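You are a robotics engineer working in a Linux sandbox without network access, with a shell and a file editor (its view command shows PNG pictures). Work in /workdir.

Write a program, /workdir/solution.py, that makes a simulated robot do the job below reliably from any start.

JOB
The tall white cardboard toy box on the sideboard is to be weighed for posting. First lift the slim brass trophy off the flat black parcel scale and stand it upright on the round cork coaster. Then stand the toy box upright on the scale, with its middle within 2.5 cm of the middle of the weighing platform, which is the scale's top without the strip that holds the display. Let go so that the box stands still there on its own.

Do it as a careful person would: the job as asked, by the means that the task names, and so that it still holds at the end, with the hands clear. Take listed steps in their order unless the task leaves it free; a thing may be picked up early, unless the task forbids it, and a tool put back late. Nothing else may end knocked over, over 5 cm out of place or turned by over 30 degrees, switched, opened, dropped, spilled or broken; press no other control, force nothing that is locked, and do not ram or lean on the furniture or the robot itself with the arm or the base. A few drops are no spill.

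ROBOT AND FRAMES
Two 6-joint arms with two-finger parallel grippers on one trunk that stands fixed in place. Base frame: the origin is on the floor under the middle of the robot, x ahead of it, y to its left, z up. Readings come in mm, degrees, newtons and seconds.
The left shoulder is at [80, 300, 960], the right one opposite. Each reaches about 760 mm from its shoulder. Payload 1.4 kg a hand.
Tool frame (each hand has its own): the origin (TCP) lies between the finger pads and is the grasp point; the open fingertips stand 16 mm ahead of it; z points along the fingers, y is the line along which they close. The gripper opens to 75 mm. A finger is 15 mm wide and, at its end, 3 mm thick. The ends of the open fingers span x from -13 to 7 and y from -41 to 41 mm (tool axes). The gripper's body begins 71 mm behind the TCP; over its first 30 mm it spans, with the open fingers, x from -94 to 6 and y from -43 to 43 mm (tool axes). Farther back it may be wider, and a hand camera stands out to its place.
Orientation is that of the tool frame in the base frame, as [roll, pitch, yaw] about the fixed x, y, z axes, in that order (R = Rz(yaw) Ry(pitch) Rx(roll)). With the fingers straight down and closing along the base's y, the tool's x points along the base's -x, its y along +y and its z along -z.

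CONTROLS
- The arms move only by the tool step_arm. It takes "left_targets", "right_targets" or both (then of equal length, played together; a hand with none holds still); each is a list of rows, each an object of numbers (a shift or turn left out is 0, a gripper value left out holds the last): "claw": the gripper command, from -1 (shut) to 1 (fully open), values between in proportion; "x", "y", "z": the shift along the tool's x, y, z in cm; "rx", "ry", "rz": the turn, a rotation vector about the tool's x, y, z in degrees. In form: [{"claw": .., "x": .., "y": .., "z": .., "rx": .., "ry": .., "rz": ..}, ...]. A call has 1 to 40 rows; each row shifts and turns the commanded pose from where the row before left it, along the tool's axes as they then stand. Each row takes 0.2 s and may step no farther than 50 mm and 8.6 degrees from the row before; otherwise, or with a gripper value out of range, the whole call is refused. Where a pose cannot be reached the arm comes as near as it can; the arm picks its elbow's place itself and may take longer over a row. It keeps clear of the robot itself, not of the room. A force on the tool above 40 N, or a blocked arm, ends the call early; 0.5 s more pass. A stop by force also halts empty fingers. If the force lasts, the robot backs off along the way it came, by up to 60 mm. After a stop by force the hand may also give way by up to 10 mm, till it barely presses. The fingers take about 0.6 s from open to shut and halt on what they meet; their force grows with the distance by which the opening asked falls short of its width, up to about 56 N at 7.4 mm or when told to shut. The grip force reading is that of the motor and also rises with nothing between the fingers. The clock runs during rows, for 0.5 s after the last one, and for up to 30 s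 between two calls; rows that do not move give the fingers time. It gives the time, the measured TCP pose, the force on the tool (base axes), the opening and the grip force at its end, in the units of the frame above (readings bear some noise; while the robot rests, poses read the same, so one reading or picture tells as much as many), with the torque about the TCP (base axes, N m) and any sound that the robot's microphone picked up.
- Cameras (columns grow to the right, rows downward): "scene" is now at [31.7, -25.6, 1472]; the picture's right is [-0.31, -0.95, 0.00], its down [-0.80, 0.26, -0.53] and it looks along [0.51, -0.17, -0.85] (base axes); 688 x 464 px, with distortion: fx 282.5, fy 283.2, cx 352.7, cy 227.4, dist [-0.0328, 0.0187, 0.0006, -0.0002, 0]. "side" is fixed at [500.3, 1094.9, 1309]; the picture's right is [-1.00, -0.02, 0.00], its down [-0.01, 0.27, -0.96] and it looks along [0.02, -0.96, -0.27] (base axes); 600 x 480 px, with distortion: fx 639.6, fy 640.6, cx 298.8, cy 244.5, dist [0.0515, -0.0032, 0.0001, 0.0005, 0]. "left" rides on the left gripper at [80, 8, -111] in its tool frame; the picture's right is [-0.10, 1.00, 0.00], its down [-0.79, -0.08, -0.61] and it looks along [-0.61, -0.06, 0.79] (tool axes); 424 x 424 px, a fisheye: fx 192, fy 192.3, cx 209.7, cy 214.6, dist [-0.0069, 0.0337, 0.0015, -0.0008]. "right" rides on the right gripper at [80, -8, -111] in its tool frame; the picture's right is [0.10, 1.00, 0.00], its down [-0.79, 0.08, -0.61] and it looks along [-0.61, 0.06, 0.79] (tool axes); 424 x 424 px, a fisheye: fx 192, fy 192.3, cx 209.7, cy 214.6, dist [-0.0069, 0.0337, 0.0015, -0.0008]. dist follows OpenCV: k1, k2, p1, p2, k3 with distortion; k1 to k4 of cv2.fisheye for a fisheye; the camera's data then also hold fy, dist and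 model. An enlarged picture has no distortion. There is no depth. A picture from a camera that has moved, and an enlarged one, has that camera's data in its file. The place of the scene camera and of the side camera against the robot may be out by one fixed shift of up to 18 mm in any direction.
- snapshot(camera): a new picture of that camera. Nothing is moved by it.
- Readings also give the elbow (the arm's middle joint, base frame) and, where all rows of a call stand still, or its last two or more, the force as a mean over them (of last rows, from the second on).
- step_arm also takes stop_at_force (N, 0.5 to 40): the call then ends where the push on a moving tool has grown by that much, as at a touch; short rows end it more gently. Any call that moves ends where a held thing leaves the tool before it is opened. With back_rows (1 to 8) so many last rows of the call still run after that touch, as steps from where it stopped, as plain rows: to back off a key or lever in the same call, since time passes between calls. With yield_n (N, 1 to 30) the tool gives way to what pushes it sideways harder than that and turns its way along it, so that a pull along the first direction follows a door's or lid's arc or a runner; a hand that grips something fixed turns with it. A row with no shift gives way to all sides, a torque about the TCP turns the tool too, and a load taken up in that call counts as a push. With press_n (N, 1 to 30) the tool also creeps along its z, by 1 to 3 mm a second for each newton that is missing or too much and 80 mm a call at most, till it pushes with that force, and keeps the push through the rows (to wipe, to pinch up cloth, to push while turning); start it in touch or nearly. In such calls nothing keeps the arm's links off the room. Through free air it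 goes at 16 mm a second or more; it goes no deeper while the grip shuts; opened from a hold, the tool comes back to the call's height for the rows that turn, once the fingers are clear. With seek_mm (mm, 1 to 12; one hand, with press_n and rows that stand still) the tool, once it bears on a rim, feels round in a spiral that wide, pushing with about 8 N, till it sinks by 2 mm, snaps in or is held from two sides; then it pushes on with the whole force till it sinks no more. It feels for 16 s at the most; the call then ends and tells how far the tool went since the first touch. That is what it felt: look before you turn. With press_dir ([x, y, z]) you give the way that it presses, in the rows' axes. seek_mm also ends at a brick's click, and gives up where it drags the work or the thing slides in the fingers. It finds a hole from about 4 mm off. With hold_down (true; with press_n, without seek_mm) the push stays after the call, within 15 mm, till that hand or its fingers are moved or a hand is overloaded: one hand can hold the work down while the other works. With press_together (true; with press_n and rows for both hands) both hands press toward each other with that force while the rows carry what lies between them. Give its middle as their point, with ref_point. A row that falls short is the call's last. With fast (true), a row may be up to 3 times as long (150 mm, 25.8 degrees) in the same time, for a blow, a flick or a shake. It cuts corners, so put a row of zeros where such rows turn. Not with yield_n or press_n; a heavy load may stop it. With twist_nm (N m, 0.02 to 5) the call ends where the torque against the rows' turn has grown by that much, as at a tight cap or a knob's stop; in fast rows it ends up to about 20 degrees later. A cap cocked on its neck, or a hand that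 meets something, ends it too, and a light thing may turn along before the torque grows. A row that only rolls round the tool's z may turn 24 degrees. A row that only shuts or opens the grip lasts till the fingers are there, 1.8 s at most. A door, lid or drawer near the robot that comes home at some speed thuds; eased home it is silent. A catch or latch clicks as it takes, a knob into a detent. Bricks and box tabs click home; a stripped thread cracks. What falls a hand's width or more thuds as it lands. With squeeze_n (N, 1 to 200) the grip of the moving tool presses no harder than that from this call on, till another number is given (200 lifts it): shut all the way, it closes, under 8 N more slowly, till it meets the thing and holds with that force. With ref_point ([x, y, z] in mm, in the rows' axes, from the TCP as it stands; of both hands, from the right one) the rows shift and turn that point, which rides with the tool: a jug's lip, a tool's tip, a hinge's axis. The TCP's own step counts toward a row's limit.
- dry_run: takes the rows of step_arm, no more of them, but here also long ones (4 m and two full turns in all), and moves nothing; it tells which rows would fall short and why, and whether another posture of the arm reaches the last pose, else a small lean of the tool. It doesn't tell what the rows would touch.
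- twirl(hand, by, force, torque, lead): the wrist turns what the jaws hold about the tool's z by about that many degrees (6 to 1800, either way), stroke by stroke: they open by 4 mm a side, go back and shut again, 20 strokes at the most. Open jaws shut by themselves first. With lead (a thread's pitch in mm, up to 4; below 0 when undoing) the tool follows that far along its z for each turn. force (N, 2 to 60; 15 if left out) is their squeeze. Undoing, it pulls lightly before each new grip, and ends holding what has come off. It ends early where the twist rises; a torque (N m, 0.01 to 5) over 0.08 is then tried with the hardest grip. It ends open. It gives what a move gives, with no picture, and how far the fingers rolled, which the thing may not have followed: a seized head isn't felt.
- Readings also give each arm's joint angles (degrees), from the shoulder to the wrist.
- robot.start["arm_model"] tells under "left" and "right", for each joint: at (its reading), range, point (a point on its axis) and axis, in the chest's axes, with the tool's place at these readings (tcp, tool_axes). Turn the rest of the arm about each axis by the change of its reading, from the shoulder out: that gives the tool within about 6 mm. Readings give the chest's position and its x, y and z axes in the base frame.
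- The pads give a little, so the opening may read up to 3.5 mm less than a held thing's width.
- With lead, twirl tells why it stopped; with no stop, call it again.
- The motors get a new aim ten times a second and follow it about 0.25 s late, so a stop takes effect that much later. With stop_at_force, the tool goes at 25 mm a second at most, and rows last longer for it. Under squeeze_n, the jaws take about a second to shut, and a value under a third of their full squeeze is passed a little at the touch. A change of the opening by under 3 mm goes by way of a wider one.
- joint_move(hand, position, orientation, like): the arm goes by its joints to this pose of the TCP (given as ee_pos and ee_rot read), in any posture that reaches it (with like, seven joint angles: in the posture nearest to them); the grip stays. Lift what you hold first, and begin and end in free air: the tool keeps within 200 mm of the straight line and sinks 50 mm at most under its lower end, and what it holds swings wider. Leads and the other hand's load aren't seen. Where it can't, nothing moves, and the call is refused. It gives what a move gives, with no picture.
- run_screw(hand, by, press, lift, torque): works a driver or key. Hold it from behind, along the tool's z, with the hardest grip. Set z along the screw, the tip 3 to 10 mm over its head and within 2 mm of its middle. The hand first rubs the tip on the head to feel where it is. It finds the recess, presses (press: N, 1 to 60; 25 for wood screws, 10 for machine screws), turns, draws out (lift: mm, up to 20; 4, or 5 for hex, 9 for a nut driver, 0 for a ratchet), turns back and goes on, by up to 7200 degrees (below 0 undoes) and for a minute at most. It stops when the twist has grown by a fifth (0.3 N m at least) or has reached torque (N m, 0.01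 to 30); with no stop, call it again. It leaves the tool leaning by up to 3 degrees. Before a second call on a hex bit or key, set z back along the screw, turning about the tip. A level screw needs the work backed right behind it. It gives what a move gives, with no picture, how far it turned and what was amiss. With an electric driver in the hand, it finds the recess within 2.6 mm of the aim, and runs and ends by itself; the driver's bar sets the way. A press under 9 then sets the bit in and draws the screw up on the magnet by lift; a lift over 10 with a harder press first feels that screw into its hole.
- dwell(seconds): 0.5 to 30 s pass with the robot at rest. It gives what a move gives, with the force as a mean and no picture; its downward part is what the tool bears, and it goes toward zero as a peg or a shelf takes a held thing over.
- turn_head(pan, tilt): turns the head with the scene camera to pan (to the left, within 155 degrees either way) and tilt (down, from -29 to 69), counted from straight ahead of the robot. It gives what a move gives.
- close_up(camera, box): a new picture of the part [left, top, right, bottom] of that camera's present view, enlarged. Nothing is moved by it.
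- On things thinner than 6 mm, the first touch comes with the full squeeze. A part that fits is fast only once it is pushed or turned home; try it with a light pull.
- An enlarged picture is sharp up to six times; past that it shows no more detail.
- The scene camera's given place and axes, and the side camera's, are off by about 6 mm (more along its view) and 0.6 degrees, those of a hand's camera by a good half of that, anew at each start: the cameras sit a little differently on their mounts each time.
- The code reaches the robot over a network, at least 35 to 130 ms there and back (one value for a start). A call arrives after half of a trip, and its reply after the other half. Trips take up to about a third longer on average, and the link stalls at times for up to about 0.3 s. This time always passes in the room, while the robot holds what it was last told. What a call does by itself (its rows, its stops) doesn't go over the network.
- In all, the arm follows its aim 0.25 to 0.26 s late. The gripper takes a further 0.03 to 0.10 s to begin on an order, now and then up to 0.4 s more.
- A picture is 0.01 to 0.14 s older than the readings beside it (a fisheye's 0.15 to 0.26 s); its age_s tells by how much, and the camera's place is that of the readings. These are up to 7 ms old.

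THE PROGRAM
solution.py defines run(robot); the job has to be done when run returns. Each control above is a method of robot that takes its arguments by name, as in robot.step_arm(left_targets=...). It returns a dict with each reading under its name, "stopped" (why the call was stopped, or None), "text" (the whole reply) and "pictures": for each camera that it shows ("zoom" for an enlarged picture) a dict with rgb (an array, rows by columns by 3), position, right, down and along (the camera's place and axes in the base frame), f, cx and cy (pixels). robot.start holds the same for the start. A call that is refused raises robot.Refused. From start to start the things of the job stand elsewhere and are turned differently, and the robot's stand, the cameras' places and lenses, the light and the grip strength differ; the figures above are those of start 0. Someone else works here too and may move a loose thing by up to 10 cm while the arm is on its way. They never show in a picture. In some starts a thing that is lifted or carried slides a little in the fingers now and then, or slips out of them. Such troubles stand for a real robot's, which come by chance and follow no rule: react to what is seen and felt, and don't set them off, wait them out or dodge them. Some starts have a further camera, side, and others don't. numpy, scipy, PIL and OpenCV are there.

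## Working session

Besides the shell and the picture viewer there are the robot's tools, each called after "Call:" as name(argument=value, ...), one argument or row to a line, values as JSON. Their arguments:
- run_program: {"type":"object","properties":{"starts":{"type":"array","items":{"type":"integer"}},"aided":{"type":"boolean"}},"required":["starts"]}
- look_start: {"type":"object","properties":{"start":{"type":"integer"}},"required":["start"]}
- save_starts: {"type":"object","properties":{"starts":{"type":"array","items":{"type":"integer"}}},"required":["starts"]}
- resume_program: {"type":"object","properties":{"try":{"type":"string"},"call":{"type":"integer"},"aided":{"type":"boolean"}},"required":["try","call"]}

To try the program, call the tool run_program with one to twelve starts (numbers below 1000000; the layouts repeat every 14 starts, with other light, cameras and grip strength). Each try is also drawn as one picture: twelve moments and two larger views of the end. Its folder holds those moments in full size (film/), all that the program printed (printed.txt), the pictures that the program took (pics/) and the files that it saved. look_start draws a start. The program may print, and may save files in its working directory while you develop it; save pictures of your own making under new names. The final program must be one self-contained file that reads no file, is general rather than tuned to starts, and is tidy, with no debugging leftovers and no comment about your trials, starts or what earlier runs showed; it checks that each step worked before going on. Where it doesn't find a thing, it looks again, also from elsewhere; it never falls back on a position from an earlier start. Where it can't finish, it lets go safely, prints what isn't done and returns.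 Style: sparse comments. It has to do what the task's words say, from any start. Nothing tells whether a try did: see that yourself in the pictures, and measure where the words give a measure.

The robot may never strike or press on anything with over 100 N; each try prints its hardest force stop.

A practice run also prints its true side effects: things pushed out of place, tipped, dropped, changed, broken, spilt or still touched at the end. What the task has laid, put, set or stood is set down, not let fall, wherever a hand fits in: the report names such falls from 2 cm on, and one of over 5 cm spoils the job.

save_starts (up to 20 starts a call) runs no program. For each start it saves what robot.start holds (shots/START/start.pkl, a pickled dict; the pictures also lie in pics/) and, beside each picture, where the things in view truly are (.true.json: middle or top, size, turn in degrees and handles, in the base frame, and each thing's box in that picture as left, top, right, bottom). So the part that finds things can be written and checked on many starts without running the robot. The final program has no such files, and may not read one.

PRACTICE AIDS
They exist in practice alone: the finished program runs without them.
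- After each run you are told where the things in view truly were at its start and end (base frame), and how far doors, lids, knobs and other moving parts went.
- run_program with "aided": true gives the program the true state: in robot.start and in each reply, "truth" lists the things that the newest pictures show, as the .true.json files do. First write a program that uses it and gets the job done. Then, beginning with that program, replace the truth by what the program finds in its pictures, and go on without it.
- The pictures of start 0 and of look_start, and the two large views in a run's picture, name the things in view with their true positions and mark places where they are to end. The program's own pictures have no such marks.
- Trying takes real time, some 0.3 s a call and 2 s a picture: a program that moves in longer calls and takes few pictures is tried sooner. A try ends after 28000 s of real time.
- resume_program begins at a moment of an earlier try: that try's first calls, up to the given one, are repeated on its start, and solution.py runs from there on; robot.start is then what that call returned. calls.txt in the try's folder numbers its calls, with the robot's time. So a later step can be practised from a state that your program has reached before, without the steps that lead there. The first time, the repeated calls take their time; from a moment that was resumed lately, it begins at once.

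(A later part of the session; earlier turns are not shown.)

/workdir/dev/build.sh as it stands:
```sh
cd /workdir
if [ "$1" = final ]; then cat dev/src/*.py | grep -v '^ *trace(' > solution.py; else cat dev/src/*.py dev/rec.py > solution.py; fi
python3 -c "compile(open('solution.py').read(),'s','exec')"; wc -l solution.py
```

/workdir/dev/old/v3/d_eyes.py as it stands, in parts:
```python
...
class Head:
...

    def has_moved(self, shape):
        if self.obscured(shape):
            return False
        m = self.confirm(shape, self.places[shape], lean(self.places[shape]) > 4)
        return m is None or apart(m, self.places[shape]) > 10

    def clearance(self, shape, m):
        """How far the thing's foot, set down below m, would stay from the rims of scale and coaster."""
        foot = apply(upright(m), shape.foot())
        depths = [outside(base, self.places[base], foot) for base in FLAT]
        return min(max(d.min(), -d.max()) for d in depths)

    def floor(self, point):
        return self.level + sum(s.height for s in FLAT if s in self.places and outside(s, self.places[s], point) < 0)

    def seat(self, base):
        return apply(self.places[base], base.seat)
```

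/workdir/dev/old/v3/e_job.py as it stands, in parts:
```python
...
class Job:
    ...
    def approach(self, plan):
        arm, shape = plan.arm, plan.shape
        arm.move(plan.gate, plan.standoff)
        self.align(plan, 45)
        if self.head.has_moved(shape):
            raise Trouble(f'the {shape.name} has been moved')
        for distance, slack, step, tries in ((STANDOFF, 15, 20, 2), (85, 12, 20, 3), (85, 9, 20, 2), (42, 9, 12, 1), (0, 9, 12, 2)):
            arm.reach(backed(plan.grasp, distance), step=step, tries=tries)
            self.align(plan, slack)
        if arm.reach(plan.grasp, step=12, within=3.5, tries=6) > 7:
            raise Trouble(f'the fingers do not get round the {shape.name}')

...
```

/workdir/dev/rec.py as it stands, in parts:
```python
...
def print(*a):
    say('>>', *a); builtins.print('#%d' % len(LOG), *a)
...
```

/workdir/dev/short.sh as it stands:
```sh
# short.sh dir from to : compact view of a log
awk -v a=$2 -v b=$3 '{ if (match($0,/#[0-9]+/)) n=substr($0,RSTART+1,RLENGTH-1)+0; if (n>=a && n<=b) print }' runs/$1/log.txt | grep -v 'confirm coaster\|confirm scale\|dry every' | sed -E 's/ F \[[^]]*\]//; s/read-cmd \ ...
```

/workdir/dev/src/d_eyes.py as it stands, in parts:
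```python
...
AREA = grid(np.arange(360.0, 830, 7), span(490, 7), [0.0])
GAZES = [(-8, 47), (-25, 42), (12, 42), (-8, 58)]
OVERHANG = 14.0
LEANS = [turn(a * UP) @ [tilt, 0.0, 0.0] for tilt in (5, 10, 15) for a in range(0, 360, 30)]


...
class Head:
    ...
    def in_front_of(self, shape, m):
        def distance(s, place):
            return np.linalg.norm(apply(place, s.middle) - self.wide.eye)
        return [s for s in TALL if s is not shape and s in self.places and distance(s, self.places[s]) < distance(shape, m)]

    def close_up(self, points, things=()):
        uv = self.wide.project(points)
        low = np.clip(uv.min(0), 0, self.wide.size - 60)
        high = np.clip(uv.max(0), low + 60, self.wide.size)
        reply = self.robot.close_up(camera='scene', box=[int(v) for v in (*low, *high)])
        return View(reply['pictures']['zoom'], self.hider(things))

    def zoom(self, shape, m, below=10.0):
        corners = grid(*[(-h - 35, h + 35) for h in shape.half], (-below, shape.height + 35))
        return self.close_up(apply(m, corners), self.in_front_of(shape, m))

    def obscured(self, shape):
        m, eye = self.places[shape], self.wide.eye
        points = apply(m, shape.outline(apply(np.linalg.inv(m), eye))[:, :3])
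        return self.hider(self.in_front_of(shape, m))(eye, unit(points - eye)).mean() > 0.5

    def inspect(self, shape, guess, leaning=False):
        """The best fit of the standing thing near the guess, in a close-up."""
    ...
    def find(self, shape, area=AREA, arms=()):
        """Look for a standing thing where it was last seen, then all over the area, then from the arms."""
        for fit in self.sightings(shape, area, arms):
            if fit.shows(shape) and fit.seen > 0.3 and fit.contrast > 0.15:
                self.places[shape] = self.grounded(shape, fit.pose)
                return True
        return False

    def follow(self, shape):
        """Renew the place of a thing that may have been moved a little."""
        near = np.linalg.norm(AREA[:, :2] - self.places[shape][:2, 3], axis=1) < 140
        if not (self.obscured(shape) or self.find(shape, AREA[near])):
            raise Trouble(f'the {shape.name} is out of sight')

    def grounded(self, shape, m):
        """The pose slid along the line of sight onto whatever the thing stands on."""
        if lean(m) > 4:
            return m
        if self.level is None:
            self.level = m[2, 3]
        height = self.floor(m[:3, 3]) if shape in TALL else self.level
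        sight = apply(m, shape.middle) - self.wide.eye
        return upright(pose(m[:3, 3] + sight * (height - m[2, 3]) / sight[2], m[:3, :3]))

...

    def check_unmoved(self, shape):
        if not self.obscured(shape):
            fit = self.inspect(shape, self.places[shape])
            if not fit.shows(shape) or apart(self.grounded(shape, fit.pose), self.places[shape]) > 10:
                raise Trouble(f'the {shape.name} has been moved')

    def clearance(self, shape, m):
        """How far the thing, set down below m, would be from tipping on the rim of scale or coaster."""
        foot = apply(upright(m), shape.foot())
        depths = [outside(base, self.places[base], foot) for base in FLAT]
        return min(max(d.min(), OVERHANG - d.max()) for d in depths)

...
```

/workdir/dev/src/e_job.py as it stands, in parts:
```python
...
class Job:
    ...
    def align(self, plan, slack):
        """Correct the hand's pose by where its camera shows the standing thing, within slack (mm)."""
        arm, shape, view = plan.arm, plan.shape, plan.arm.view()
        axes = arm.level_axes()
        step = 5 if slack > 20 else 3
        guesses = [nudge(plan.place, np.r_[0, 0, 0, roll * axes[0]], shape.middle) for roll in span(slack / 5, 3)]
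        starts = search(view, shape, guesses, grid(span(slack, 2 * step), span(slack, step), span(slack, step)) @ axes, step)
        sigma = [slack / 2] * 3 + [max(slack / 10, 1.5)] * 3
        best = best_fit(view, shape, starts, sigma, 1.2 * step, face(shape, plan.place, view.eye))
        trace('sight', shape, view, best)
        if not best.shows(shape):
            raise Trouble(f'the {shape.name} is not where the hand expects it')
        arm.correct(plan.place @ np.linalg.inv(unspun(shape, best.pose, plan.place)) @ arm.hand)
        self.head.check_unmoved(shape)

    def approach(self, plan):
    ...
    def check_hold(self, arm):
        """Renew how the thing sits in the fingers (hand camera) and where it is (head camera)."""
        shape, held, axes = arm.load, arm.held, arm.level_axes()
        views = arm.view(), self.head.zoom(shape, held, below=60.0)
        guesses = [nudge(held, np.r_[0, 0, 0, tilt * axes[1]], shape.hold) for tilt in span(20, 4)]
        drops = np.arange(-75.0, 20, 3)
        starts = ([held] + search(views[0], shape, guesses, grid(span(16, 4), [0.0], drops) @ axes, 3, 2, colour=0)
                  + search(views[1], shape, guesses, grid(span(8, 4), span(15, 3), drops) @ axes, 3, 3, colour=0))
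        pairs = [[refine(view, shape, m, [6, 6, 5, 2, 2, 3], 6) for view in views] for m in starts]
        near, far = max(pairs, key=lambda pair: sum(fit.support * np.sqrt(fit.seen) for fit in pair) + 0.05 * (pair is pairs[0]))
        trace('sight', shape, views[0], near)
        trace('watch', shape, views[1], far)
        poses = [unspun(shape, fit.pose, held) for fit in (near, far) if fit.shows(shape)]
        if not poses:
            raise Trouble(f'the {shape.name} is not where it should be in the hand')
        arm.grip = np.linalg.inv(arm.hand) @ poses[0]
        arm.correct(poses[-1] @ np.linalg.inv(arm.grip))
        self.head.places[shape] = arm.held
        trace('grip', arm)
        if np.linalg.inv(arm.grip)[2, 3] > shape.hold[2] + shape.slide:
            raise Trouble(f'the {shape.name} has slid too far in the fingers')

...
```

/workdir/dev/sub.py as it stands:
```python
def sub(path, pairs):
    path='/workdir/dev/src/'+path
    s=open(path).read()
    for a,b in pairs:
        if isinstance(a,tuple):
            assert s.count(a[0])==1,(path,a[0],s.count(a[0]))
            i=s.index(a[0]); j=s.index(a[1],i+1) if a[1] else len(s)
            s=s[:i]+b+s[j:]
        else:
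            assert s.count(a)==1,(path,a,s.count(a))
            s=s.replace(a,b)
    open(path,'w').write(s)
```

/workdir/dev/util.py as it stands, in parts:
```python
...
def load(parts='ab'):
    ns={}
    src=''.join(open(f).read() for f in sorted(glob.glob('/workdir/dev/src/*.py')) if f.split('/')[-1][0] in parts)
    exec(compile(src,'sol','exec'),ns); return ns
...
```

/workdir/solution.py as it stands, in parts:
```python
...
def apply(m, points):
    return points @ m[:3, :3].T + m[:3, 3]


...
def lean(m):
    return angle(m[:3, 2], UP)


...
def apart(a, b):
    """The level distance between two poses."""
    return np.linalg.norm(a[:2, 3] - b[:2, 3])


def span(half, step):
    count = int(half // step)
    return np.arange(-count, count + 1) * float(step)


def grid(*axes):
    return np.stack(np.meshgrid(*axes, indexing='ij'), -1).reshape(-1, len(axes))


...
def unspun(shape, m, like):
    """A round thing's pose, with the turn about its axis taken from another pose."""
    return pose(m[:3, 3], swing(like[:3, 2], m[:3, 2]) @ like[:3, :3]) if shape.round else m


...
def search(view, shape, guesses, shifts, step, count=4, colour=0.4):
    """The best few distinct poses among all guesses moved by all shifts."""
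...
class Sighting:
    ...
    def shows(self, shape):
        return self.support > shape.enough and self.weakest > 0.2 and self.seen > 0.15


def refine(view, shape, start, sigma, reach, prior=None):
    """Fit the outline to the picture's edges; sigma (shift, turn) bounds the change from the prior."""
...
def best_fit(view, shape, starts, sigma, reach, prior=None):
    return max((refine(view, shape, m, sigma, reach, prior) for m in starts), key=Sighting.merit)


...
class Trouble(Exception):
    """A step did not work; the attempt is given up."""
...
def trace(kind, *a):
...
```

Call:
run_program(
  starts=[24,25,26,27],
  aided=true,
)

```text
start 24: the program ran to its end; ended at 182 s after 201 calls; force stops 0; side effects: none; picture: runs/017_start24/film.png
truly, at the start (base frame, mm): brass trophy middle [598.0, -130.0, 949.0], turned -90.0 degrees; coaster top [471.0, 134.0, 840.0], turned -82.0 degrees; toy robot box middle [570.0, -310.0, 958.0], turned 0.0 degrees; parcel scale pan top [598.0, -130.0, 852.0], turned -90.0 degrees; wooden souvenir block middle [500.0, 339.0, 897.0], turned -90.0 degrees; coaster middle [471.0, 134.0, 837.0], turned -82.0 degrees; parcel scale tare button middle [494.0, -185.0, 854.0], slid to -0.0 (shut 0.0, open 2.0); keepsake chest drawer middle [637.0, 188.0, 857.0], slid to 0.0 (shut 0.0, open 90.0); sideboard drawer middle [541.0, 108.0, 736.0], slid to 0.0 (shut 0.0, open 195.0); keepsake chest middle [657.0, 188.0, 890.0], turned -90.0 degrees; keepsake chest lid middle [655.0, 188.0, 954.0], turned to -0.0 degrees (shut 0.0, open 92.0); forest picture block middle [545.0, 547.0, 874.0], turned -90.0 degrees; camera middle [635.0, 144.0, 1011.0], turned -90.0 degrees; parcel scale middle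 [580.0, -130.0, 843.0], turned -90.0 degrees; model ship middle [602.0, 630.0, 1036.0], turned -90.0 degrees; right light bar button middle [672.0, -543.0, 956.0], slid to -0.0 (shut 0.0, open 3.0)
truly, at the end (base frame, mm): brass trophy middle [476.0, 136.0, 937.0], turned -61.0 degrees; coaster top [471.0, 134.0, 840.0], turned -82.0 degrees; toy robot box middle [597.0, -128.0, 976.0], turned 19.0 degrees; parcel scale pan top [598.0, -130.0, 852.0], turned -90.0 degrees; wooden souvenir block middle [500.0, 339.0, 897.0], turned -90.0 degrees; parcel scale tare button middle [494.0, -185.0, 854.0], slid to -0.0 (shut 0.0, open 2.0); coaster middle [471.0, 134.0, 837.0], turned -82.0 degrees; forest picture block middle [545.0, 547.0, 874.0], turned -90.0 degrees; parcel scale middle [580.0, -130.0, 843.0], turned -90.0 degrees; keepsake chest lid middle [655.0, 188.0, 954.0], turned to -0.0 degrees (shut 0.0, open 92.0); model ship middle [602.0, 630.0, 1036.0], turned -90.0 degrees; keepsake chest drawer middle [637.0, 188.0, 857.0], slid to 0.0 (shut 0.0, open 90.0); camera middle [635.0, 144.0, 1011.0], turned -90.0 degrees; keepsake chest middle [657.0, 188.0, 890.0], turned -90.0 degrees; right light bar button middle [672.0, -543.0, 956.0], slid to -0.0 (shut 0.0, open 3.0); sideboard drawer middle [541.0, 108.0, 736.0], slid to 0.0 (shut 0.0, open 195.0)
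truly, parts that move: parcel scale tare button slides from 0 (shut) to 2 (open) mm: -0 at the start, -0 to -0 on the way, -0 at the end; keepsake chest drawer slides from 0 (shut) to 90 (open) mm: 0 at the start, 0 to 0 on the way, 0 at the end; sideboard drawer slides from 0 (shut) to 195 (open) mm: 0 at the start, 0 to 0 on the way, 0 at the end; keepsake chest lid turns from 0 (shut) to 92 (open) degrees: -0 at the start, -0 to -0 on the way, -0 at the end; right light bar button slides from 0 (shut) to 3 (open) mm: -0 at the start, -0 to -0 on the way, -0 at the end
#13 fake trophy [-11.  20.   0.] blind 0
#17 Trouble: the trophy has been moved
#23 fake trophy [-70.  56.   0.] blind 2
#30 Trouble: the trophy is not where the hand expects it
#38 fake coaster [-52. -84.   0.] blind 3
#100 fake toy box [-27.  18.   0.] blind 0
#104 Trouble: the toy box has been moved
#110 fake toy box [-48.   5.   0.] blind 3
#117 Trouble: the toy box is not where the hand expects it
#125 fake scale [-30. -15.   0.] blind 3
#201 left []
#201 cpu 38

start 25: the program ran to its end; ended at 241 s after 272 calls; force stops 0; side effects: none; picture: runs/017_start25/film.png
truly, at the start (base frame, mm): brass trophy middle [598.0, -130.0, 949.0], turned -90.0 degrees; coaster top [461.0, 176.0, 840.0], turned -84.0 degrees; toy robot box middle [570.0, -310.0, 958.0], turned 0.0 degrees; parcel scale pan top [598.0, -130.0, 852.0], turned -90.0 degrees; wooden souvenir block middle [500.0, 339.0, 897.0], turned -90.0 degrees; coaster middle [461.0, 176.0, 837.0], turned -84.0 degrees; parcel scale tare button middle [494.0, -185.0, 854.0], slid to -0.0 (shut 0.0, open 2.0); keepsake chest drawer middle [637.0, 188.0, 857.0], slid to 0.0 (shut 0.0, open 90.0); sideboard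 drawer middle [541.0, 108.0, 736.0], slid to 0.0 (shut 0.0, open 195.0); forest picture block middle [545.0, 547.0, 874.0], turned -90.0 degrees; keepsake chest middle [657.0, 188.0, 890.0], turned -90.0 degrees; keepsake chest lid middle [655.0, 188.0, 954.0], turned to -0.0 degrees (shut 0.0, open 92.0); camera middle [635.0, 144.0, 1011.0], turned -90.0 degrees; parcel scale middle [580.0, -130.0, 843.0], turned -90.0 degrees; model ship middle [602.0, 630.0, 1036.0], turned -90.0 degrees; right light bar button middle [672.0, -543.0, 956.0], slid to -0.0 (shut 0.0, open 3.0)
truly, at the end (base frame, mm): brass trophy middle [461.0, 175.0, 937.0], turned -34.0 degrees; coaster top [460.0, 176.0, 840.0], turned -83.0 degrees; toy robot box middle [603.0, -130.0, 976.0], turned 17.0 degrees; parcel scale pan top [598.0, -130.0, 852.0], turned -90.0 degrees; wooden souvenir block middle [500.0, 339.0, 897.0], turned -90.0 degrees; coaster middle [460.0, 176.0, 837.0], turned -83.0 degrees; parcel scale tare button middle [494.0, -185.0, 854.0], slid to -0.0 (shut 0.0, open 2.0); forest picture block middle [545.0, 547.0, 874.0], turned -90.0 degrees; parcel scale middle [580.0, -130.0, 843.0], turned -90.0 degrees; keepsake chest lid middle [655.0, 188.0, 954.0], turned to -0.0 degrees (shut 0.0, open 92.0); keepsake chest drawer middle [637.0, 188.0, 857.0], slid to 0.0 (shut 0.0, open 90.0); model ship middle [602.0, 630.0, 1036.0], turned -90.0 degrees; camera middle [635.0, 144.0, 1011.0], turned -90.0 degrees; keepsake chest middle [657.0, 188.0, 890.0], turned -90.0 degrees; right light bar button middle [672.0, -543.0, 956.0], slid to -0.0 (shut 0.0, open 3.0); sideboard drawer middle [541.0, 108.0, 736.0], slid to 0.0 (shut 0.0, open 195.0)
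truly, parts that move: parcel scale tare button slides from 0 (shut) to 2 (open) mm: -0 at the start, -0 to -0 on the way, -0 at the end; keepsake chest drawer slides from 0 (shut) to 90 (open) mm: 0 at the start, 0 to 0 on the way, 0 at the end; sideboard drawer slides from 0 (shut) to 195 (open) mm: 0 at the start, 0 to 0 on the way, 0 at the end; keepsake chest lid turns from 0 (shut) to 92 (open) degrees: -0 at the start, -0 to -0 on the way, -0 at the end; right light bar button slides from 0 (shut) to 3 (open) mm: -0 at the start, -0 to -0 on the way, -0 at the end
#13 fake trophy [ -2. -58.   0.] blind 0
#72 Trouble: the coaster is out of sight
#88 fake trophy [-53.  -8.   0.] blind 2
#94 Trouble: the trophy is not where the hand expects it
#105 fake coaster [-38. -21.   0.] blind 4
#173 fake toy box [15. 35.  0.] blind 0
#177 Trouble: the toy box has been moved
#183 fake toy box [-42. -39.   0.] blind 3
#192 Trouble: the toy box is not where the hand expects it
#200 fake scale [ -3. -45.   0.] blind 4
#272 left []
#272 cpu 50

start 26: the program ran to its end; ended at 187 s after 194 calls; force stops 0; side effects: none; picture: runs/017_start26/film.png
truly, at the start (base frame, mm): brass trophy middle [598.0, -80.0, 949.0], turned -90.0 degrees; coaster top [476.0, 162.0, 840.0], turned -109.0 degrees; toy robot box middle [570.0, -260.0, 958.0], turned 0.0 degrees; parcel scale pan top [598.0, -80.0, 852.0], turned -90.0 degrees; wooden souvenir block middle [500.0, 389.0, 897.0], turned -90.0 degrees; coaster middle [476.0, 162.0, 837.0], turned -109.0 degrees; keepsake chest drawer middle [637.0, 238.0, 857.0], slid to 0.0 (shut 0.0, open 90.0); parcel scale tare button middle [494.0, -135.0, 854.0], slid to -0.0 (shut 0.0, open 2.0); sideboard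 drawer middle [541.0, 158.0, 736.0], slid to 0.0 (shut 0.0, open 195.0); keepsake chest middle [657.0, 238.0, 890.0], turned -90.0 degrees; keepsake chest lid middle [655.0, 238.0, 954.0], turned to -0.0 degrees (shut 0.0, open 92.0); camera middle [635.0, 194.0, 1011.0], turned -90.0 degrees; forest picture block middle [545.0, 597.0, 874.0], turned -90.0 degrees; parcel scale middle [580.0, -80.0, 843.0], turned -90.0 degrees; model ship middle [602.0, 680.0, 1036.0], turned -90.0 degrees; right light bar button middle [672.0, -493.0, 956.0], slid to -0.0 (shut 0.0, open 3.0)
truly, at the end (base frame, mm): brass trophy middle [479.0, 164.0, 937.0], turned -59.0 degrees; coaster top [476.0, 162.0, 840.0], turned -109.0 degrees; toy robot box middle [597.0, -80.0, 976.0], turned 24.0 degrees; parcel scale pan top [598.0, -80.0, 852.0], turned -90.0 degrees; wooden souvenir block middle [500.0, 389.0, 897.0], turned -90.0 degrees; coaster middle [476.0, 162.0, 837.0], turned -109.0 degrees; parcel scale tare button middle [494.0, -135.0, 854.0], slid to -0.0 (shut 0.0, open 2.0); keepsake chest lid middle [655.0, 238.0, 954.0], turned to -0.0 degrees (shut 0.0, open 92.0); camera middle [635.0, 194.0, 1011.0], turned -90.0 degrees; keepsake chest drawer middle [637.0, 238.0, 857.0], slid to 0.0 (shut 0.0, open 90.0); forest picture block middle [545.0, 597.0, 874.0], turned -90.0 degrees; keepsake chest middle [657.0, 238.0, 890.0], turned -90.0 degrees; parcel scale middle [580.0, -80.0, 843.0], turned -90.0 degrees; sideboard drawer middle [541.0, 158.0, 736.0], slid to 0.0 (shut 0.0, open 195.0); model ship middle [602.0, 680.0, 1036.0], turned -90.0 degrees
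truly, parts that move: keepsake chest drawer slides from 0 (shut) to 90 (open) mm: 0 at the start, 0 to 0 on the way, 0 at the end; parcel scale tare button slides from 0 (shut) to 2 (open) mm: -0 at the start, -0 to -0 on the way, -0 at the end; sideboard drawer slides from 0 (shut) to 195 (open) mm: 0 at the start, 0 to 0 on the way, 0 at the end; keepsake chest lid turns from 0 (shut) to 92 (open) degrees: -0 at the start, -0 to -0 on the way, -0 at the end; right light bar button slides from 0 (shut) to 3 (open) mm: -0 at the start, -0 to -0 on the way, -0 at the end
#13 fake trophy [-48.  49.   0.] blind 0
#16 Trouble: the trophy is not where the hand expects it
#24 fake trophy [-19. -16.   0.] blind 2
#30 Trouble: the trophy is not where the hand expects it
#36 fake coaster [-39. -41.   0.] blind 4
#98 fake toy box [16. 37.  0.] blind 0
#102 Trouble: the toy box has been moved
#108 fake toy box [-46.  44.   0.] blind 3
#115 Trouble: the toy box is not where the hand expects it
#123 fake scale [ -9. -30.   0.] blind 4
#194 left []
#194 cpu 37

start 27: the program ran to its end; ended at 182 s after 203 calls; force stops 0; side effects: none; picture: runs/017_start27/film.png
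truly, at the start (base frame, mm): brass trophy middle [598.0, -130.0, 949.0], turned -90.0 degrees; coaster top [489.0, 116.0, 840.0], turned 68.0 degrees; toy robot box middle [570.0, -310.0, 958.0], turned 0.0 degrees; parcel scale pan top [598.0, -130.0, 852.0], turned -90.0 degrees; wooden souvenir block middle [500.0, 339.0, 897.0], turned -90.0 degrees; coaster middle [489.0, 116.0, 837.0], turned 68.0 degrees; parcel scale tare button middle [494.0, -185.0, 854.0], slid to -0.0 (shut 0.0, open 2.0); keepsake chest drawer middle [637.0, 188.0, 857.0], slid to 0.0 (shut 0.0, open 90.0); sideboard drawer middle [541.0, 108.0, 736.0], slid to 0.0 (shut 0.0, open 195.0); keepsake chest middle [657.0, 188.0, 890.0], turned -90.0 degrees; keepsake chest lid middle [655.0, 188.0, 954.0], turned to -0.0 degrees (shut 0.0, open 92.0); forest picture block middle [545.0, 547.0, 874.0], turned -90.0 degrees; camera middle [635.0, 144.0, 1011.0], turned -90.0 degrees; parcel scale middle [580.0, -130.0, 843.0], turned -90.0 degrees; model ship middle [602.0, 630.0, 1036.0], turned -90.0 degrees; right light bar button middle [672.0, -543.0, 956.0], slid to -0.0 (shut 0.0, open 3.0)
truly, at the end (base frame, mm): brass trophy middle [495.0, 115.0, 937.0], turned -63.0 degrees; coaster top [489.0, 116.0, 840.0], turned 68.0 degrees; toy robot box middle [602.0, -131.0, 976.0], turned 19.0 degrees; parcel scale pan top [598.0, -130.0, 852.0], turned -90.0 degrees; wooden souvenir block middle [500.0, 339.0, 897.0], turned -90.0 degrees; parcel scale tare button middle [494.0, -185.0, 854.0], slid to -0.0 (shut 0.0, open 2.0); coaster middle [489.0, 116.0, 837.0], turned 68.0 degrees; forest picture block middle [545.0, 547.0, 874.0], turned -90.0 degrees; keepsake chest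 lid middle [655.0, 188.0, 954.0], turned to -0.0 degrees (shut 0.0, open 92.0); model ship middle [602.0, 630.0, 1036.0], turned -90.0 degrees; parcel scale middle [580.0, -130.0, 843.0], turned -90.0 degrees; keepsake chest drawer middle [637.0, 188.0, 857.0], slid to 0.0 (shut 0.0, open 90.0); camera middle [635.0, 144.0, 1011.0], turned -90.0 degrees; keepsake chest middle [657.0, 188.0, 890.0], turned -90.0 degrees; right light bar button middle [672.0, -543.0, 956.0], slid to -0.0 (shut 0.0, open 3.0); sideboard drawer middle [541.0, 108.0, 736.0], slid to 0.0 (shut 0.0, open 195.0)
truly, parts that move: parcel scale tare button slides from 0 (shut) to 2 (open) mm: -0 at the start, -0 to -0 on the way, -0 at the end; keepsake chest drawer slides from 0 (shut) to 90 (open) mm: 0 at the start, 0 to 0 on the way, 0 at the end; sideboard drawer slides from 0 (shut) to 195 (open) mm: 0 at the start, 0 to 0 on the way, 0 at the end; keepsake chest lid turns from 0 (shut) to 92 (open) degrees: -0 at the start, -0 to -0 on the way, -0 at the end; right light bar button slides from 0 (shut) to 3 (open) mm: -0 at the start, -0 to -0 on the way, -0 at the end
#13 fake trophy [ -5. -35.   0.] blind 0
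#17 Trouble: the trophy has been moved
#23 fake trophy [-51.  -7.   0.] blind 2
#29 Trouble: the trophy is not where the hand expects it
#37 fake coaster [ 18. -52.   0.] blind 5
#100 fake toy box [  1. -39.   0.] blind 0
#104 Trouble: the toy box has been moved
#112 fake toy box [-50.   9.   0.] blind 3
#120 Trouble: the toy box is not where the hand expects it
#128 fake scale [-43. -18.   0.] blind 4
#203 left []
#203 cpu 44
```

```bash
cd /workdir; sh dev/short.sh 017_start25 13 90 | grep -v '^#.* g 0$' | cut -c1-150; grep -n 'coaster' runs/017_start25/log.txt | sed -n 3,16p | cut -c1-200
```

```text
 #13 confirm toy box [0.84/0.81 1.00 0.25 [16.5 1.2 -0.7] tilt 0.4/0]
 miss trophy [ 139.6 -305.5]
 miss toy box [ -25.2 -181. ]
>> fake trophy [ -2. -58. 0.] blind 0
 plan right trophy az -14 radial 11 [ 620.7 -189.6 1003.9] pitch 20
 mount 0.90 [ 3.7 -2. -2.5]
 #16 sight trophy [0.52/0.45 0.91 0.80 [ 7.9 6. 13.1] tilt 3.6/0]
 #18 sight trophy [0.60/0.53 1.00 0.80 [ 8.9 -58.4 0.6] tilt 0.8/0]
 #21 sight trophy [0.65/0.56 1.00 0.80 [ 15. -60.6 -1.8] tilt 0.4/0]
 #24 sight trophy [0.66/0.57 1.00 0.80 [ 14.8 -57.8 -2.2] tilt 0.3/0]
 #26 sight trophy [0.67/0.60 1.00 0.80 [ 14.3 -57.3 -2.5] tilt 0.5/0]
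 #29 sight trophy [0.65/0.59 0.81 0.80 [ 16. -57.4 -3.5] tilt 0.3/0]
#31 t39.7 r n3 hand [ 620.3 -189.8 1002.8] rc 3.8 w 39.1 g 32
 #33 sight trophy [0.64/0.57 0.75 0.80 [ 13.7 -57.5 -1.1] tilt 0.2/0]
 #33 watch trophy [0.00/0.00 0.00 0.00 [ 14.9 -57.7 -2.1] tilt 0.0/0]
 grip tcp [ 9. -0.3 151.9] lat 0.3 up [ -0.2 -20.6]
#35 t41.9 r n3 hand [ 617.1 -191. 1004. ] rc -8.9 w 39.1 g 32 b[593, -132, 950] t2
#36 t43.1 r n3 hand [ 617.4 -191.1 1004.5] rc -19.5 w 39.1 g 32 b[593, -132, 950] t2
#37 t44.2 r n3 hand [ 617.7 -191.8 1004.8] rc -29.8 w 39.1 g 32 b[593, -132, 951] t2
 #39 sight trophy [0.67/0.61 0.76 0.80 [ 14.4 -58.5 -0.9] tilt 2.0/2]
 #39 watch trophy [0.28/0.02 0.07 0.00 [ 13.2 -59.7 -0.9] tilt 2.7/2]
 grip tcp [ 9.1 -0.3 151.9] lat 0.3 up [ -0.2 -21.2]
#41 t46.7 r n3 hand [ 616.6 -192.6 1005.9] rc -39.2 w 39.1 g 32 b[592, -133, 950] t2
#42 t47.9 r n3 hand [ 613.9 -194. 1013.9] rc -40.7 w 39.1 g 32 b[590, -133, 958] t1
 #44 sight trophy [0.65/0.58 0.76 0.80 [ 14.8 -57.8 0.9] tilt 0.4/1]
 #44 watch trophy [0.10/0.09 0.07 0.00 [ 14.2 -57.7 0.9] tilt 0.7/1]
 grip tcp [ 9. -0.2 152. ] lat 0.2 up [ -0.2 -21.4]
#46 t52.0 r n12 hand [ 559.8 -83.3 1014. ] rc -40.7 w 39.1 g 32 b[537, -31, 956] t2
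#47 t53.0 r n2 hand [ 558.9 -81.2 1014.1] rc -43.7 w 39.1 g 32 b[537, -29, 956] t2
 #49 sight trophy [0.67/0.60 0.77 0.80 [ 13. -53.7 3. ] tilt 1.0/2]
 #49 watch trophy [0.18/0.06 0.20 0.00 [ 12.4 -52.5 3. ] tilt 0.9/2]
 grip tcp [ 8.9 -0.4 152.1] lat 0.4 up [ -0.1 -21.8]
#51 t57.0 r n12 hand [ 510.2 30.1 1023.2] rc -34.7 w 39.1 g 32 b[491, 78, 962] t2
#52 t58.0 r n2 hand [ 512.2 34.3 1020.3] rc -33.5 w 39.1 g 32 b[493, 82, 959] t2
 #54 sight trophy [0.62/0.60 0.76 0.80 [ 11.9 -52.8 6.4] tilt 0.9/2]
 #54 watch trophy [0.11/0.06 0.27 0.00 [ 9.1 -53.5 4.8] tilt 1.3/2]
 grip tcp [ 8.8 0.7 151.9] lat -0.7 up [ -0.6 -21.4]
#56 t62.1 r n12 hand [ 483.2 159.5 1017. ] rc -36.6 w 39.1 g 32 b[468, 203, 951] t3
 #58 sight trophy [0.63/0.57 0.77 0.80 [ 10.1 -50.3 10.9] tilt 1.7/3]
 #58 watch trophy [0.07/0.05 0.29 0.00 [ 11.5 -55. 10.8] tilt 1.8/3]
 grip tcp [ 8.8 -0.4 152. ] lat 0.4 up [ -0.2 -21.6]
#60 t64.5 r n3 hand [ 485.8 182.3 1016.8] rc -36.9 w 39.1 g 32 b[471, 225, 950] t3
 #62 sight trophy [0.55/0.54 0.77 0.80 [ 9.7 -50. 12. ] tilt 1.5/3]
 #62 watch trophy [0.12/0.11 0.42 0.00 [ 8.1 -49.8 11.2] tilt 1.3/3]
 grip tcp [ 8.7 -0.4 151.8] lat 0.4 up [ -0.2 -21.5]
#64 t67.2 r n5 hand [ 487.7 186. 1005.1] rc -29.5 w 39.1 g 32 b[473, 229, 937] t2
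#65 t68.4 r n3 hand [ 486.2 184.8 1005.1] rc -24.4 w 39.1 g 32 b[472, 228, 937] t1
 #67 sight trophy [0.58/0.53 0.76 0.80 [ 9.8 -49.2 12.7] tilt 2.1/1]
 #67 watch trophy [0.13/0.07 0.28 0.00 [ 10.4 -47.5 13.4] tilt 2.3/1]
 grip tcp [ 9.3 -0.3 152.2] lat 0.3 up [ -0.3 -21.5]
 #69 candidates coaster [0.72/0.61 0.64 0.05 [13.6 0.7 -2. ] tilt 0.0/1] [0.22/0.11 1.00 0.39 [439. 305.]] [0.29/0.22 0.58 0.34 [510. 219.]] [0.30/0.0
>> Trouble: the coaster is out of sight
#73 t72.2 r n6 hand [ 484.7 184. 1004.8] rc -8. w 39.1 g 32 b[472, 227, 937] t1
#74 t74.6 r n9 hand [ 485.5 182.2 1002.1] rc 19.9 w 39.1 g 32 b[471, 227, 937] t1
#75 t75.8 r n3 hand [ 486. 182.6 1002.2] rc 25. w 39.1 g 32 b[472, 227, 937] t1
 #82 confirm trophy [0.15/0.12 1.00 0.34 [ -7.2 -86.5 -1.6] tilt 0.1/10]
 #83 candidates trophy [0.33/0.28 1.00 0.60 [ 5.3 -8.1 3. ] tilt 0.0/10] [0.24/0.20 1.00 0.51 [465. 220.]] [0.25/0.22 1.00 0.45 [492. 255.]] [0.18/0.1
 #84 confirm trophy [0.26/0.22 1.00 0.46 [ 8.4 -12.1 -0.4] tilt 0.4/10]
 #85 confirm trophy [0.16/0.13 1.00 0.73 [6.7 0.2 7.8] tilt 0.2/10]
 #86 confirm trophy [0.18/0.16 1.00 0.77 [ 0.2 -6.7 -1.2] tilt 0.3/10]
 #87 confirm trophy [0.58/0.56 1.00 0.80 [11.8 -0.2 0. ] tilt 10.4/10]
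 #88 confirm toy box [0.85/0.82 1.00 0.25 [16.6 1.2 -0.8] tilt 0.4/0]
 miss trophy [ 8.9 49.1]
 miss toy box [ -25.3 -181. ]
>> fake trophy [-53. -8. 0.] blind 2
 plan left trophy az -12 radial -12 [446.9 243.3 990.9] pitch 21
37:  #34 confirm coaster  [0.88/0.82 1.00 0.61 vs truth [14.   0.2 -2.2] tilt 0.2/0 yaw -156.0/-84.0]
44:  #40 confirm coaster  [0.88/0.82 1.00 0.62 vs truth [13.9  0.2 -2.1] tilt 0.2/0 yaw -156.0/-84.0]
50:  #45 confirm coaster  [0.88/0.83 1.00 0.58 vs truth [13.9  0.2 -2.1] tilt 0.2/0 yaw -156.0/-84.0]
56:  #50 confirm coaster  [0.88/0.83 1.00 0.59 vs truth [14.   0.1 -2.1] tilt 0.2/0 yaw -156.0/-84.0]
62:  #55 confirm coaster  [0.87/0.81 1.00 0.60 vs truth [14.1  0.2 -2.3] tilt 0.2/0 yaw -156.0/-84.0]
67:  #59 confirm coaster  [0.72/0.56 0.64 0.33 vs truth [13.3  0.1 -0.9] tilt 0.0/0 yaw -156.0/-84.0]
72:  #63 confirm coaster  [0.72/0.61 0.76 0.37 vs truth [12.8 -0.2 -0. ] tilt 0.0/0 yaw -156.0/-84.0]
78:  #68 confirm coaster  [0.78/0.62 0.58 0.09 vs truth [13.1  0.3 -1. ] tilt 0.1/1 yaw -156.0/-84.0]
79:  #69 candidates coaster  [0.72/0.61 0.64 0.05 vs truth [13.6  0.7 -2. ] tilt 0.0/1 yaw -157.9/-84.0] [0.22/0.11 1.00 0.39 [439. 305.]] [0.29/0.22 0.58 0.34 [510. 219.]] [0.30/0.07 0.33 0.43 [490. 
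80:  #70 confirm coaster  [0.79/0.63 0.58 0.12 vs truth [12.8  0.2 -0.4] tilt 0.0/1 yaw -155.9/-84.0]
81:  #71 confirm coaster  [0.22/0.10 1.00 0.32 vs truth [-24.6 125.4  -2.9] tilt 0.0/1 yaw -140.8/-84.0]
82:  #72 confirm coaster  [0.37/0.26 0.39 0.22 vs truth [45.8 43.  -3.3] tilt 0.0/1 yaw -153.2/-84.0]
83:>> Trouble: the coaster is out of sight
91:  #80 confirm coaster  [0.77/0.63 0.83 0.35 vs truth [12.2  0.2 -0.8] tilt 0.1/0 yaw -156.0/-84.0]
```

```bash
cd /workdir; cat > /tmp/mv.py <<'EOF'
import pickle,glob,numpy as np,sys
for f in sorted(glob.glob('/workdir/runs/%s*/log.pkl'%(sys.argv[1] if len(sys.argv)>1 else ''))):
    st,LOG=pickle.load(open(f,'rb'))
    if 'truth' not in st: continue
    last={t['name']:np.array(t['centre']) for t in st['truth'] if 'centre' in t}; out=[]
    closed=0
    for k,(n,a,r) in enumerate(LOG):
        if 'right_width' in r and min(r['right_width'],r['left_width'])<70: closed=k
        for t in r.get('truth',[]):
            if 'centre' not in t: continue
            c=np.array(t['centre']); p=last.get(t['name'])
            if p is not None and np.linalg.norm(c-p)>8 and not (closed and k-closed<3 and ('trophy' in t['name'] or 'robot box' in t['name'])): out.append((k,t['name'],(c-p).tolist()))
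            last[t['name']]=c
    if out: print(f.split('/')[-2],out)
EOF
python3 /tmp/mv.py
```

```text
Traceback (most recent call last):
  File "/tmp/mv.py", line 3, in <module>
    st,LOG=pickle.load(open(f,'rb'))
    ^^^^^^
ValueError: too many values to unpack (expected 2)
```

```bash
cd /workdir; sed -i "s/    st,LOG=pickle.load(open(f,'rb'))/    D=pickle.load(open(f,'rb'))\n    if len(D)!=2: continue\n    st,LOG=D/" /tmp/mv.py; cp /tmp/mv.py dev/moved.py; python3 dev/moved.py | cut -c1-300
```

```text
(no output)
```

```bash
cd /workdir; cat > /tmp/e.py <<'EOF'
import sys; sys.path.insert(0,'/workdir/dev')
from sub import sub
sub('d_eyes.py',[
(("    def zoom(self, shape, m, below=10.0):","    def obscured("),
'''    def zoom(self, shape, m, around=35.0, below=10.0):
        corners = grid(*[(-h - around, h + around) for h in shape.half], (-below, shape.height + 35))
        return self.close_up(apply(m, corners), self.in_front_of(shape, m))

'''),
(("    def follow(self, shape):","    def grounded("),
'''    def has_moved(self, shape):
        if self.obscured(shape):
            return False
        place = self.places[shape]
        fit = self.inspect(shape, place, lean(place) > 4)
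        return not fit.shows(shape) or apart(self.grounded(shape, fit.pose), place) > 8

    def follow(self, shape):
        """Renew the place of a thing that may have been moved a little."""
        near = np.linalg.norm(AREA[:, :2] - self.places[shape][:2, 3], axis=1) < 140
        if self.has_moved(shape) and not self.find(shape, AREA[near]):
            raise Trouble(f'the {shape.name} is out of sight')

    def locate_held(self, shape, guess):
        """The best fit of a held thing, whose height and tilt are known, well around the guess."""
        view = self.zoom(shape, guess, around=80.0)
        starts = search(view, shape, [guess], grid(span(72, 4), span(72, 4), [0.0]), 4, colour=0)
        best = best_fit(view, shape, starts, HOLD_SIGMA, 6)
        trace('watch', shape, view, best)
        return best

'''),
(("    def check_unmoved(self, shape):","    def clearance("),""),
("OVERHANG = 14.0\n","OVERHANG = 14.0\nHOLD_SIGMA = [6, 6, 5, 2, 2, 3]\n"),
])
sub('e_job.py',[
("""        self.head.check_unmoved(shape)
""","""        if self.head.has_moved(shape):
            raise Trouble(f'the {shape.name} has been moved')
"""),
("refine(view, shape, m, [6, 6, 5, 2, 2, 3], 6)","refine(view, shape, m, HOLD_SIGMA, 6)"),
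("""        poses = [unspun(""","""        if near.shows(shape) and not far.shows(shape):
            far = self.head.locate_held(shape, near.pose)
        poses = [unspun("""),
])
EOF
python3 /tmp/e.py; sed -n '/def check_hold/,/def bring/p' dev/src/e_job.py
sh dev/build.sh; cat dev/h_mover.py >> solution.py
```

```text
    def check_hold(self, arm):
        """Renew how the thing sits in the fingers (hand camera) and where it is (head camera)."""
        shape, held, axes = arm.load, arm.held, arm.level_axes()
        views = arm.view(), self.head.zoom(shape, held, below=60.0)
        guesses = [nudge(held, np.r_[0, 0, 0, tilt * axes[1]], shape.hold) for tilt in span(20, 4)]
        drops = np.arange(-75.0, 20, 3)
        starts = ([held] + search(views[0], shape, guesses, grid(span(16, 4), [0.0], drops) @ axes, 3, 2, colour=0)
                  + search(views[1], shape, guesses, grid(span(8, 4), span(15, 3), drops) @ axes, 3, 3, colour=0))
        pairs = [[refine(view, shape, m, HOLD_SIGMA, 6) for view in views] for m in starts]
        near, far = max(pairs, key=lambda pair: sum(fit.support * np.sqrt(fit.seen) for fit in pair) + 0.05 * (pair is pairs[0]))
        trace('sight', shape, views[0], near)
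        trace('watch', shape, views[1], far)
        if near.shows(shape) and not far.shows(shape):
            far = self.head.locate_held(shape, near.pose)
        poses = [unspun(shape, fit.pose, held) for fit in (near, far) if fit.shows(shape)]
        if not poses:
            raise Trouble(f'the {shape.name} is not where it should be in the hand')
        arm.grip = np.linalg.inv(arm.hand) @ poses[0]
        arm.correct(poses[-1] @ np.linalg.inv(arm.grip))
        self.head.places[shape] = arm.held
        trace('grip', arm)
        if np.linalg.inv(arm.grip)[2, 3] > shape.hold[2] + shape.slide:
            raise Trouble(f'the {shape.name} has slid too far in the fingers')

    def bring(self, arm, target, **options):
1131 solution.py
```

Call:
run_program(
  starts=[25],
  aided=true,
)

```text
start 25: the program ran to its end; ended at 170 s after 190 calls; force stops 0; side effects: none; picture: runs/018_start25/film.png
truly, at the start (base frame, mm): brass trophy middle [598.0, -130.0, 949.0], turned -90.0 degrees; coaster top [461.0, 176.0, 840.0], turned -84.0 degrees; toy robot box middle [570.0, -310.0, 958.0], turned 0.0 degrees; parcel scale pan top [598.0, -130.0, 852.0], turned -90.0 degrees; wooden souvenir block middle [500.0, 339.0, 897.0], turned -90.0 degrees; coaster middle [461.0, 176.0, 837.0], turned -84.0 degrees; parcel scale tare button middle [494.0, -185.0, 854.0], slid to -0.0 (shut 0.0, open 2.0); keepsake chest drawer middle [637.0, 188.0, 857.0], slid to 0.0 (shut 0.0, open 90.0); sideboard drawer middle [541.0, 108.0, 736.0], slid to 0.0 (shut 0.0, open 195.0); forest picture block middle [545.0, 547.0, 874.0], turned -90.0 degrees; keepsake chest middle [657.0, 188.0, 890.0], turned -90.0 degrees; keepsake chest lid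 middle [655.0, 188.0, 954.0], turned to -0.0 degrees (shut 0.0, open 92.0); camera middle [635.0, 144.0, 1011.0], turned -90.0 degrees; parcel scale middle [580.0, -130.0, 843.0], turned -90.0 degrees; model ship middle [602.0, 630.0, 1036.0], turned -90.0 degrees; right light bar button middle [672.0, -543.0, 956.0], slid to -0.0 (shut 0.0, open 3.0)
truly, at the end (base frame, mm): brass trophy middle [461.0, 176.0, 937.0], turned -26.0 degrees; coaster top [461.0, 176.0, 840.0], turned -84.0 degrees; toy robot box middle [603.0, -129.0, 976.0], turned 17.0 degrees; parcel scale pan top [598.0, -130.0, 852.0], turned -90.0 degrees; wooden souvenir block middle [500.0, 339.0, 897.0], turned -90.0 degrees; parcel scale tare button middle [494.0, -185.0, 854.0], slid to -0.0 (shut 0.0, open 2.0); coaster middle [461.0, 176.0, 837.0], turned -84.0 degrees; forest picture block middle [545.0, 547.0, 874.0], turned -90.0 degrees; parcel scale middle [580.0, -130.0, 843.0], turned -90.0 degrees; keepsake chest lid middle [655.0, 188.0, 954.0], turned to -0.0 degrees (shut 0.0, open 92.0); keepsake chest drawer middle [637.0, 188.0, 857.0], slid to 0.0 (shut 0.0, open 90.0); model ship middle [602.0, 630.0, 1036.0], turned -90.0 degrees; camera middle [635.0, 144.0, 1011.0], turned -90.0 degrees; keepsake chest middle [657.0, 188.0, 890.0], turned -90.0 degrees; right light bar button middle [672.0, -543.0, 956.0], slid to -0.0 (shut 0.0, open 3.0); sideboard drawer middle [541.0, 108.0, 736.0], slid to 0.0 (shut 0.0, open 195.0)
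truly, parts that move: parcel scale tare button slides from 0 (shut) to 2 (open) mm: -0 at the start, -0 to -0 on the way, -0 at the end; keepsake chest drawer slides from 0 (shut) to 90 (open) mm: 0 at the start, 0 to 0 on the way, 0 at the end; sideboard drawer slides from 0 (shut) to 195 (open) mm: 0 at the start, 0 to 0 on the way, 0 at the end; keepsake chest lid turns from 0 (shut) to 92 (open) degrees: -0 at the start, -0 to -0 on the way, -0 at the end; right light bar button slides from 0 (shut) to 3 (open) mm: -0 at the start, -0 to -0 on the way, -0 at the end
#13 fake trophy [ -2. -58.   0.] blind 0
#95 fake toy box [-55. -20.   0.] blind 0
#99 Trouble: the toy box has been moved
#107 fake toy box [-25.   7.   0.] blind 3
#116 Trouble: the toy box is not where the hand expects it
#122 fake scale [-34. -14.   0.] blind 5
#190 left []
#190 cpu 33
```

```bash
cd /workdir; sh dev/short.sh 018_start25 30 80 | grep 'watch\|>>' | cut -c1-150; sh dev/build.sh
```

```text
 #34 watch trophy [0.00/0.00 0.00 0.00 [ 14.9 -57.7 -2.1] tilt 0.0/0]
 #35 watch trophy [0.49/0.36 0.42 0.25 [16.9 -0.1 -2.4] tilt 0.5/0]
 #41 watch trophy [0.00/0.00 0.00 0.00 [20.1 -0.4 1.8] tilt 2.1/2]
 #42 watch trophy [0.45/0.23 0.14 0.00 [60.7 60.8 -1. ] tilt 1.9/2]
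 #48 watch trophy [0.58/0.24 0.08 0.00 [16.4 -0.7 -1. ] tilt 0.7/1]
 #49 watch trophy [0.24/0.11 0.40 0.00 [14.9 60. 0.3] tilt 0.7/1]
 #53 watch trophy [0.00/0.00 0.00 0.00 [19.5 1. 2.9] tilt 0.8/2]
 #54 watch trophy [0.13/0.08 0.89 0.18 [-47.1 63. 0.7] tilt 2.5/2]
 #59 watch trophy [0.63/0.54 0.26 0.00 [12.8 -0.7 0.6] tilt 1.4/2]
 #63 watch trophy [0.49/0.44 0.59 0.00 [10.4 -0.5 2.2] tilt 1.9/2]
 #67 watch trophy [0.54/0.49 0.66 0.80 [11.2 -1. 1.9] tilt 0.6/1]
 #72 watch trophy [0.48/0.40 0.67 0.00 [11.4 -0.3 0.4] tilt 1.1/1]
 #77 watch trophy [0.55/0.49 0.67 0.80 [13.6 1. -0.9] tilt 0.8/1]
1131 solution.py
```

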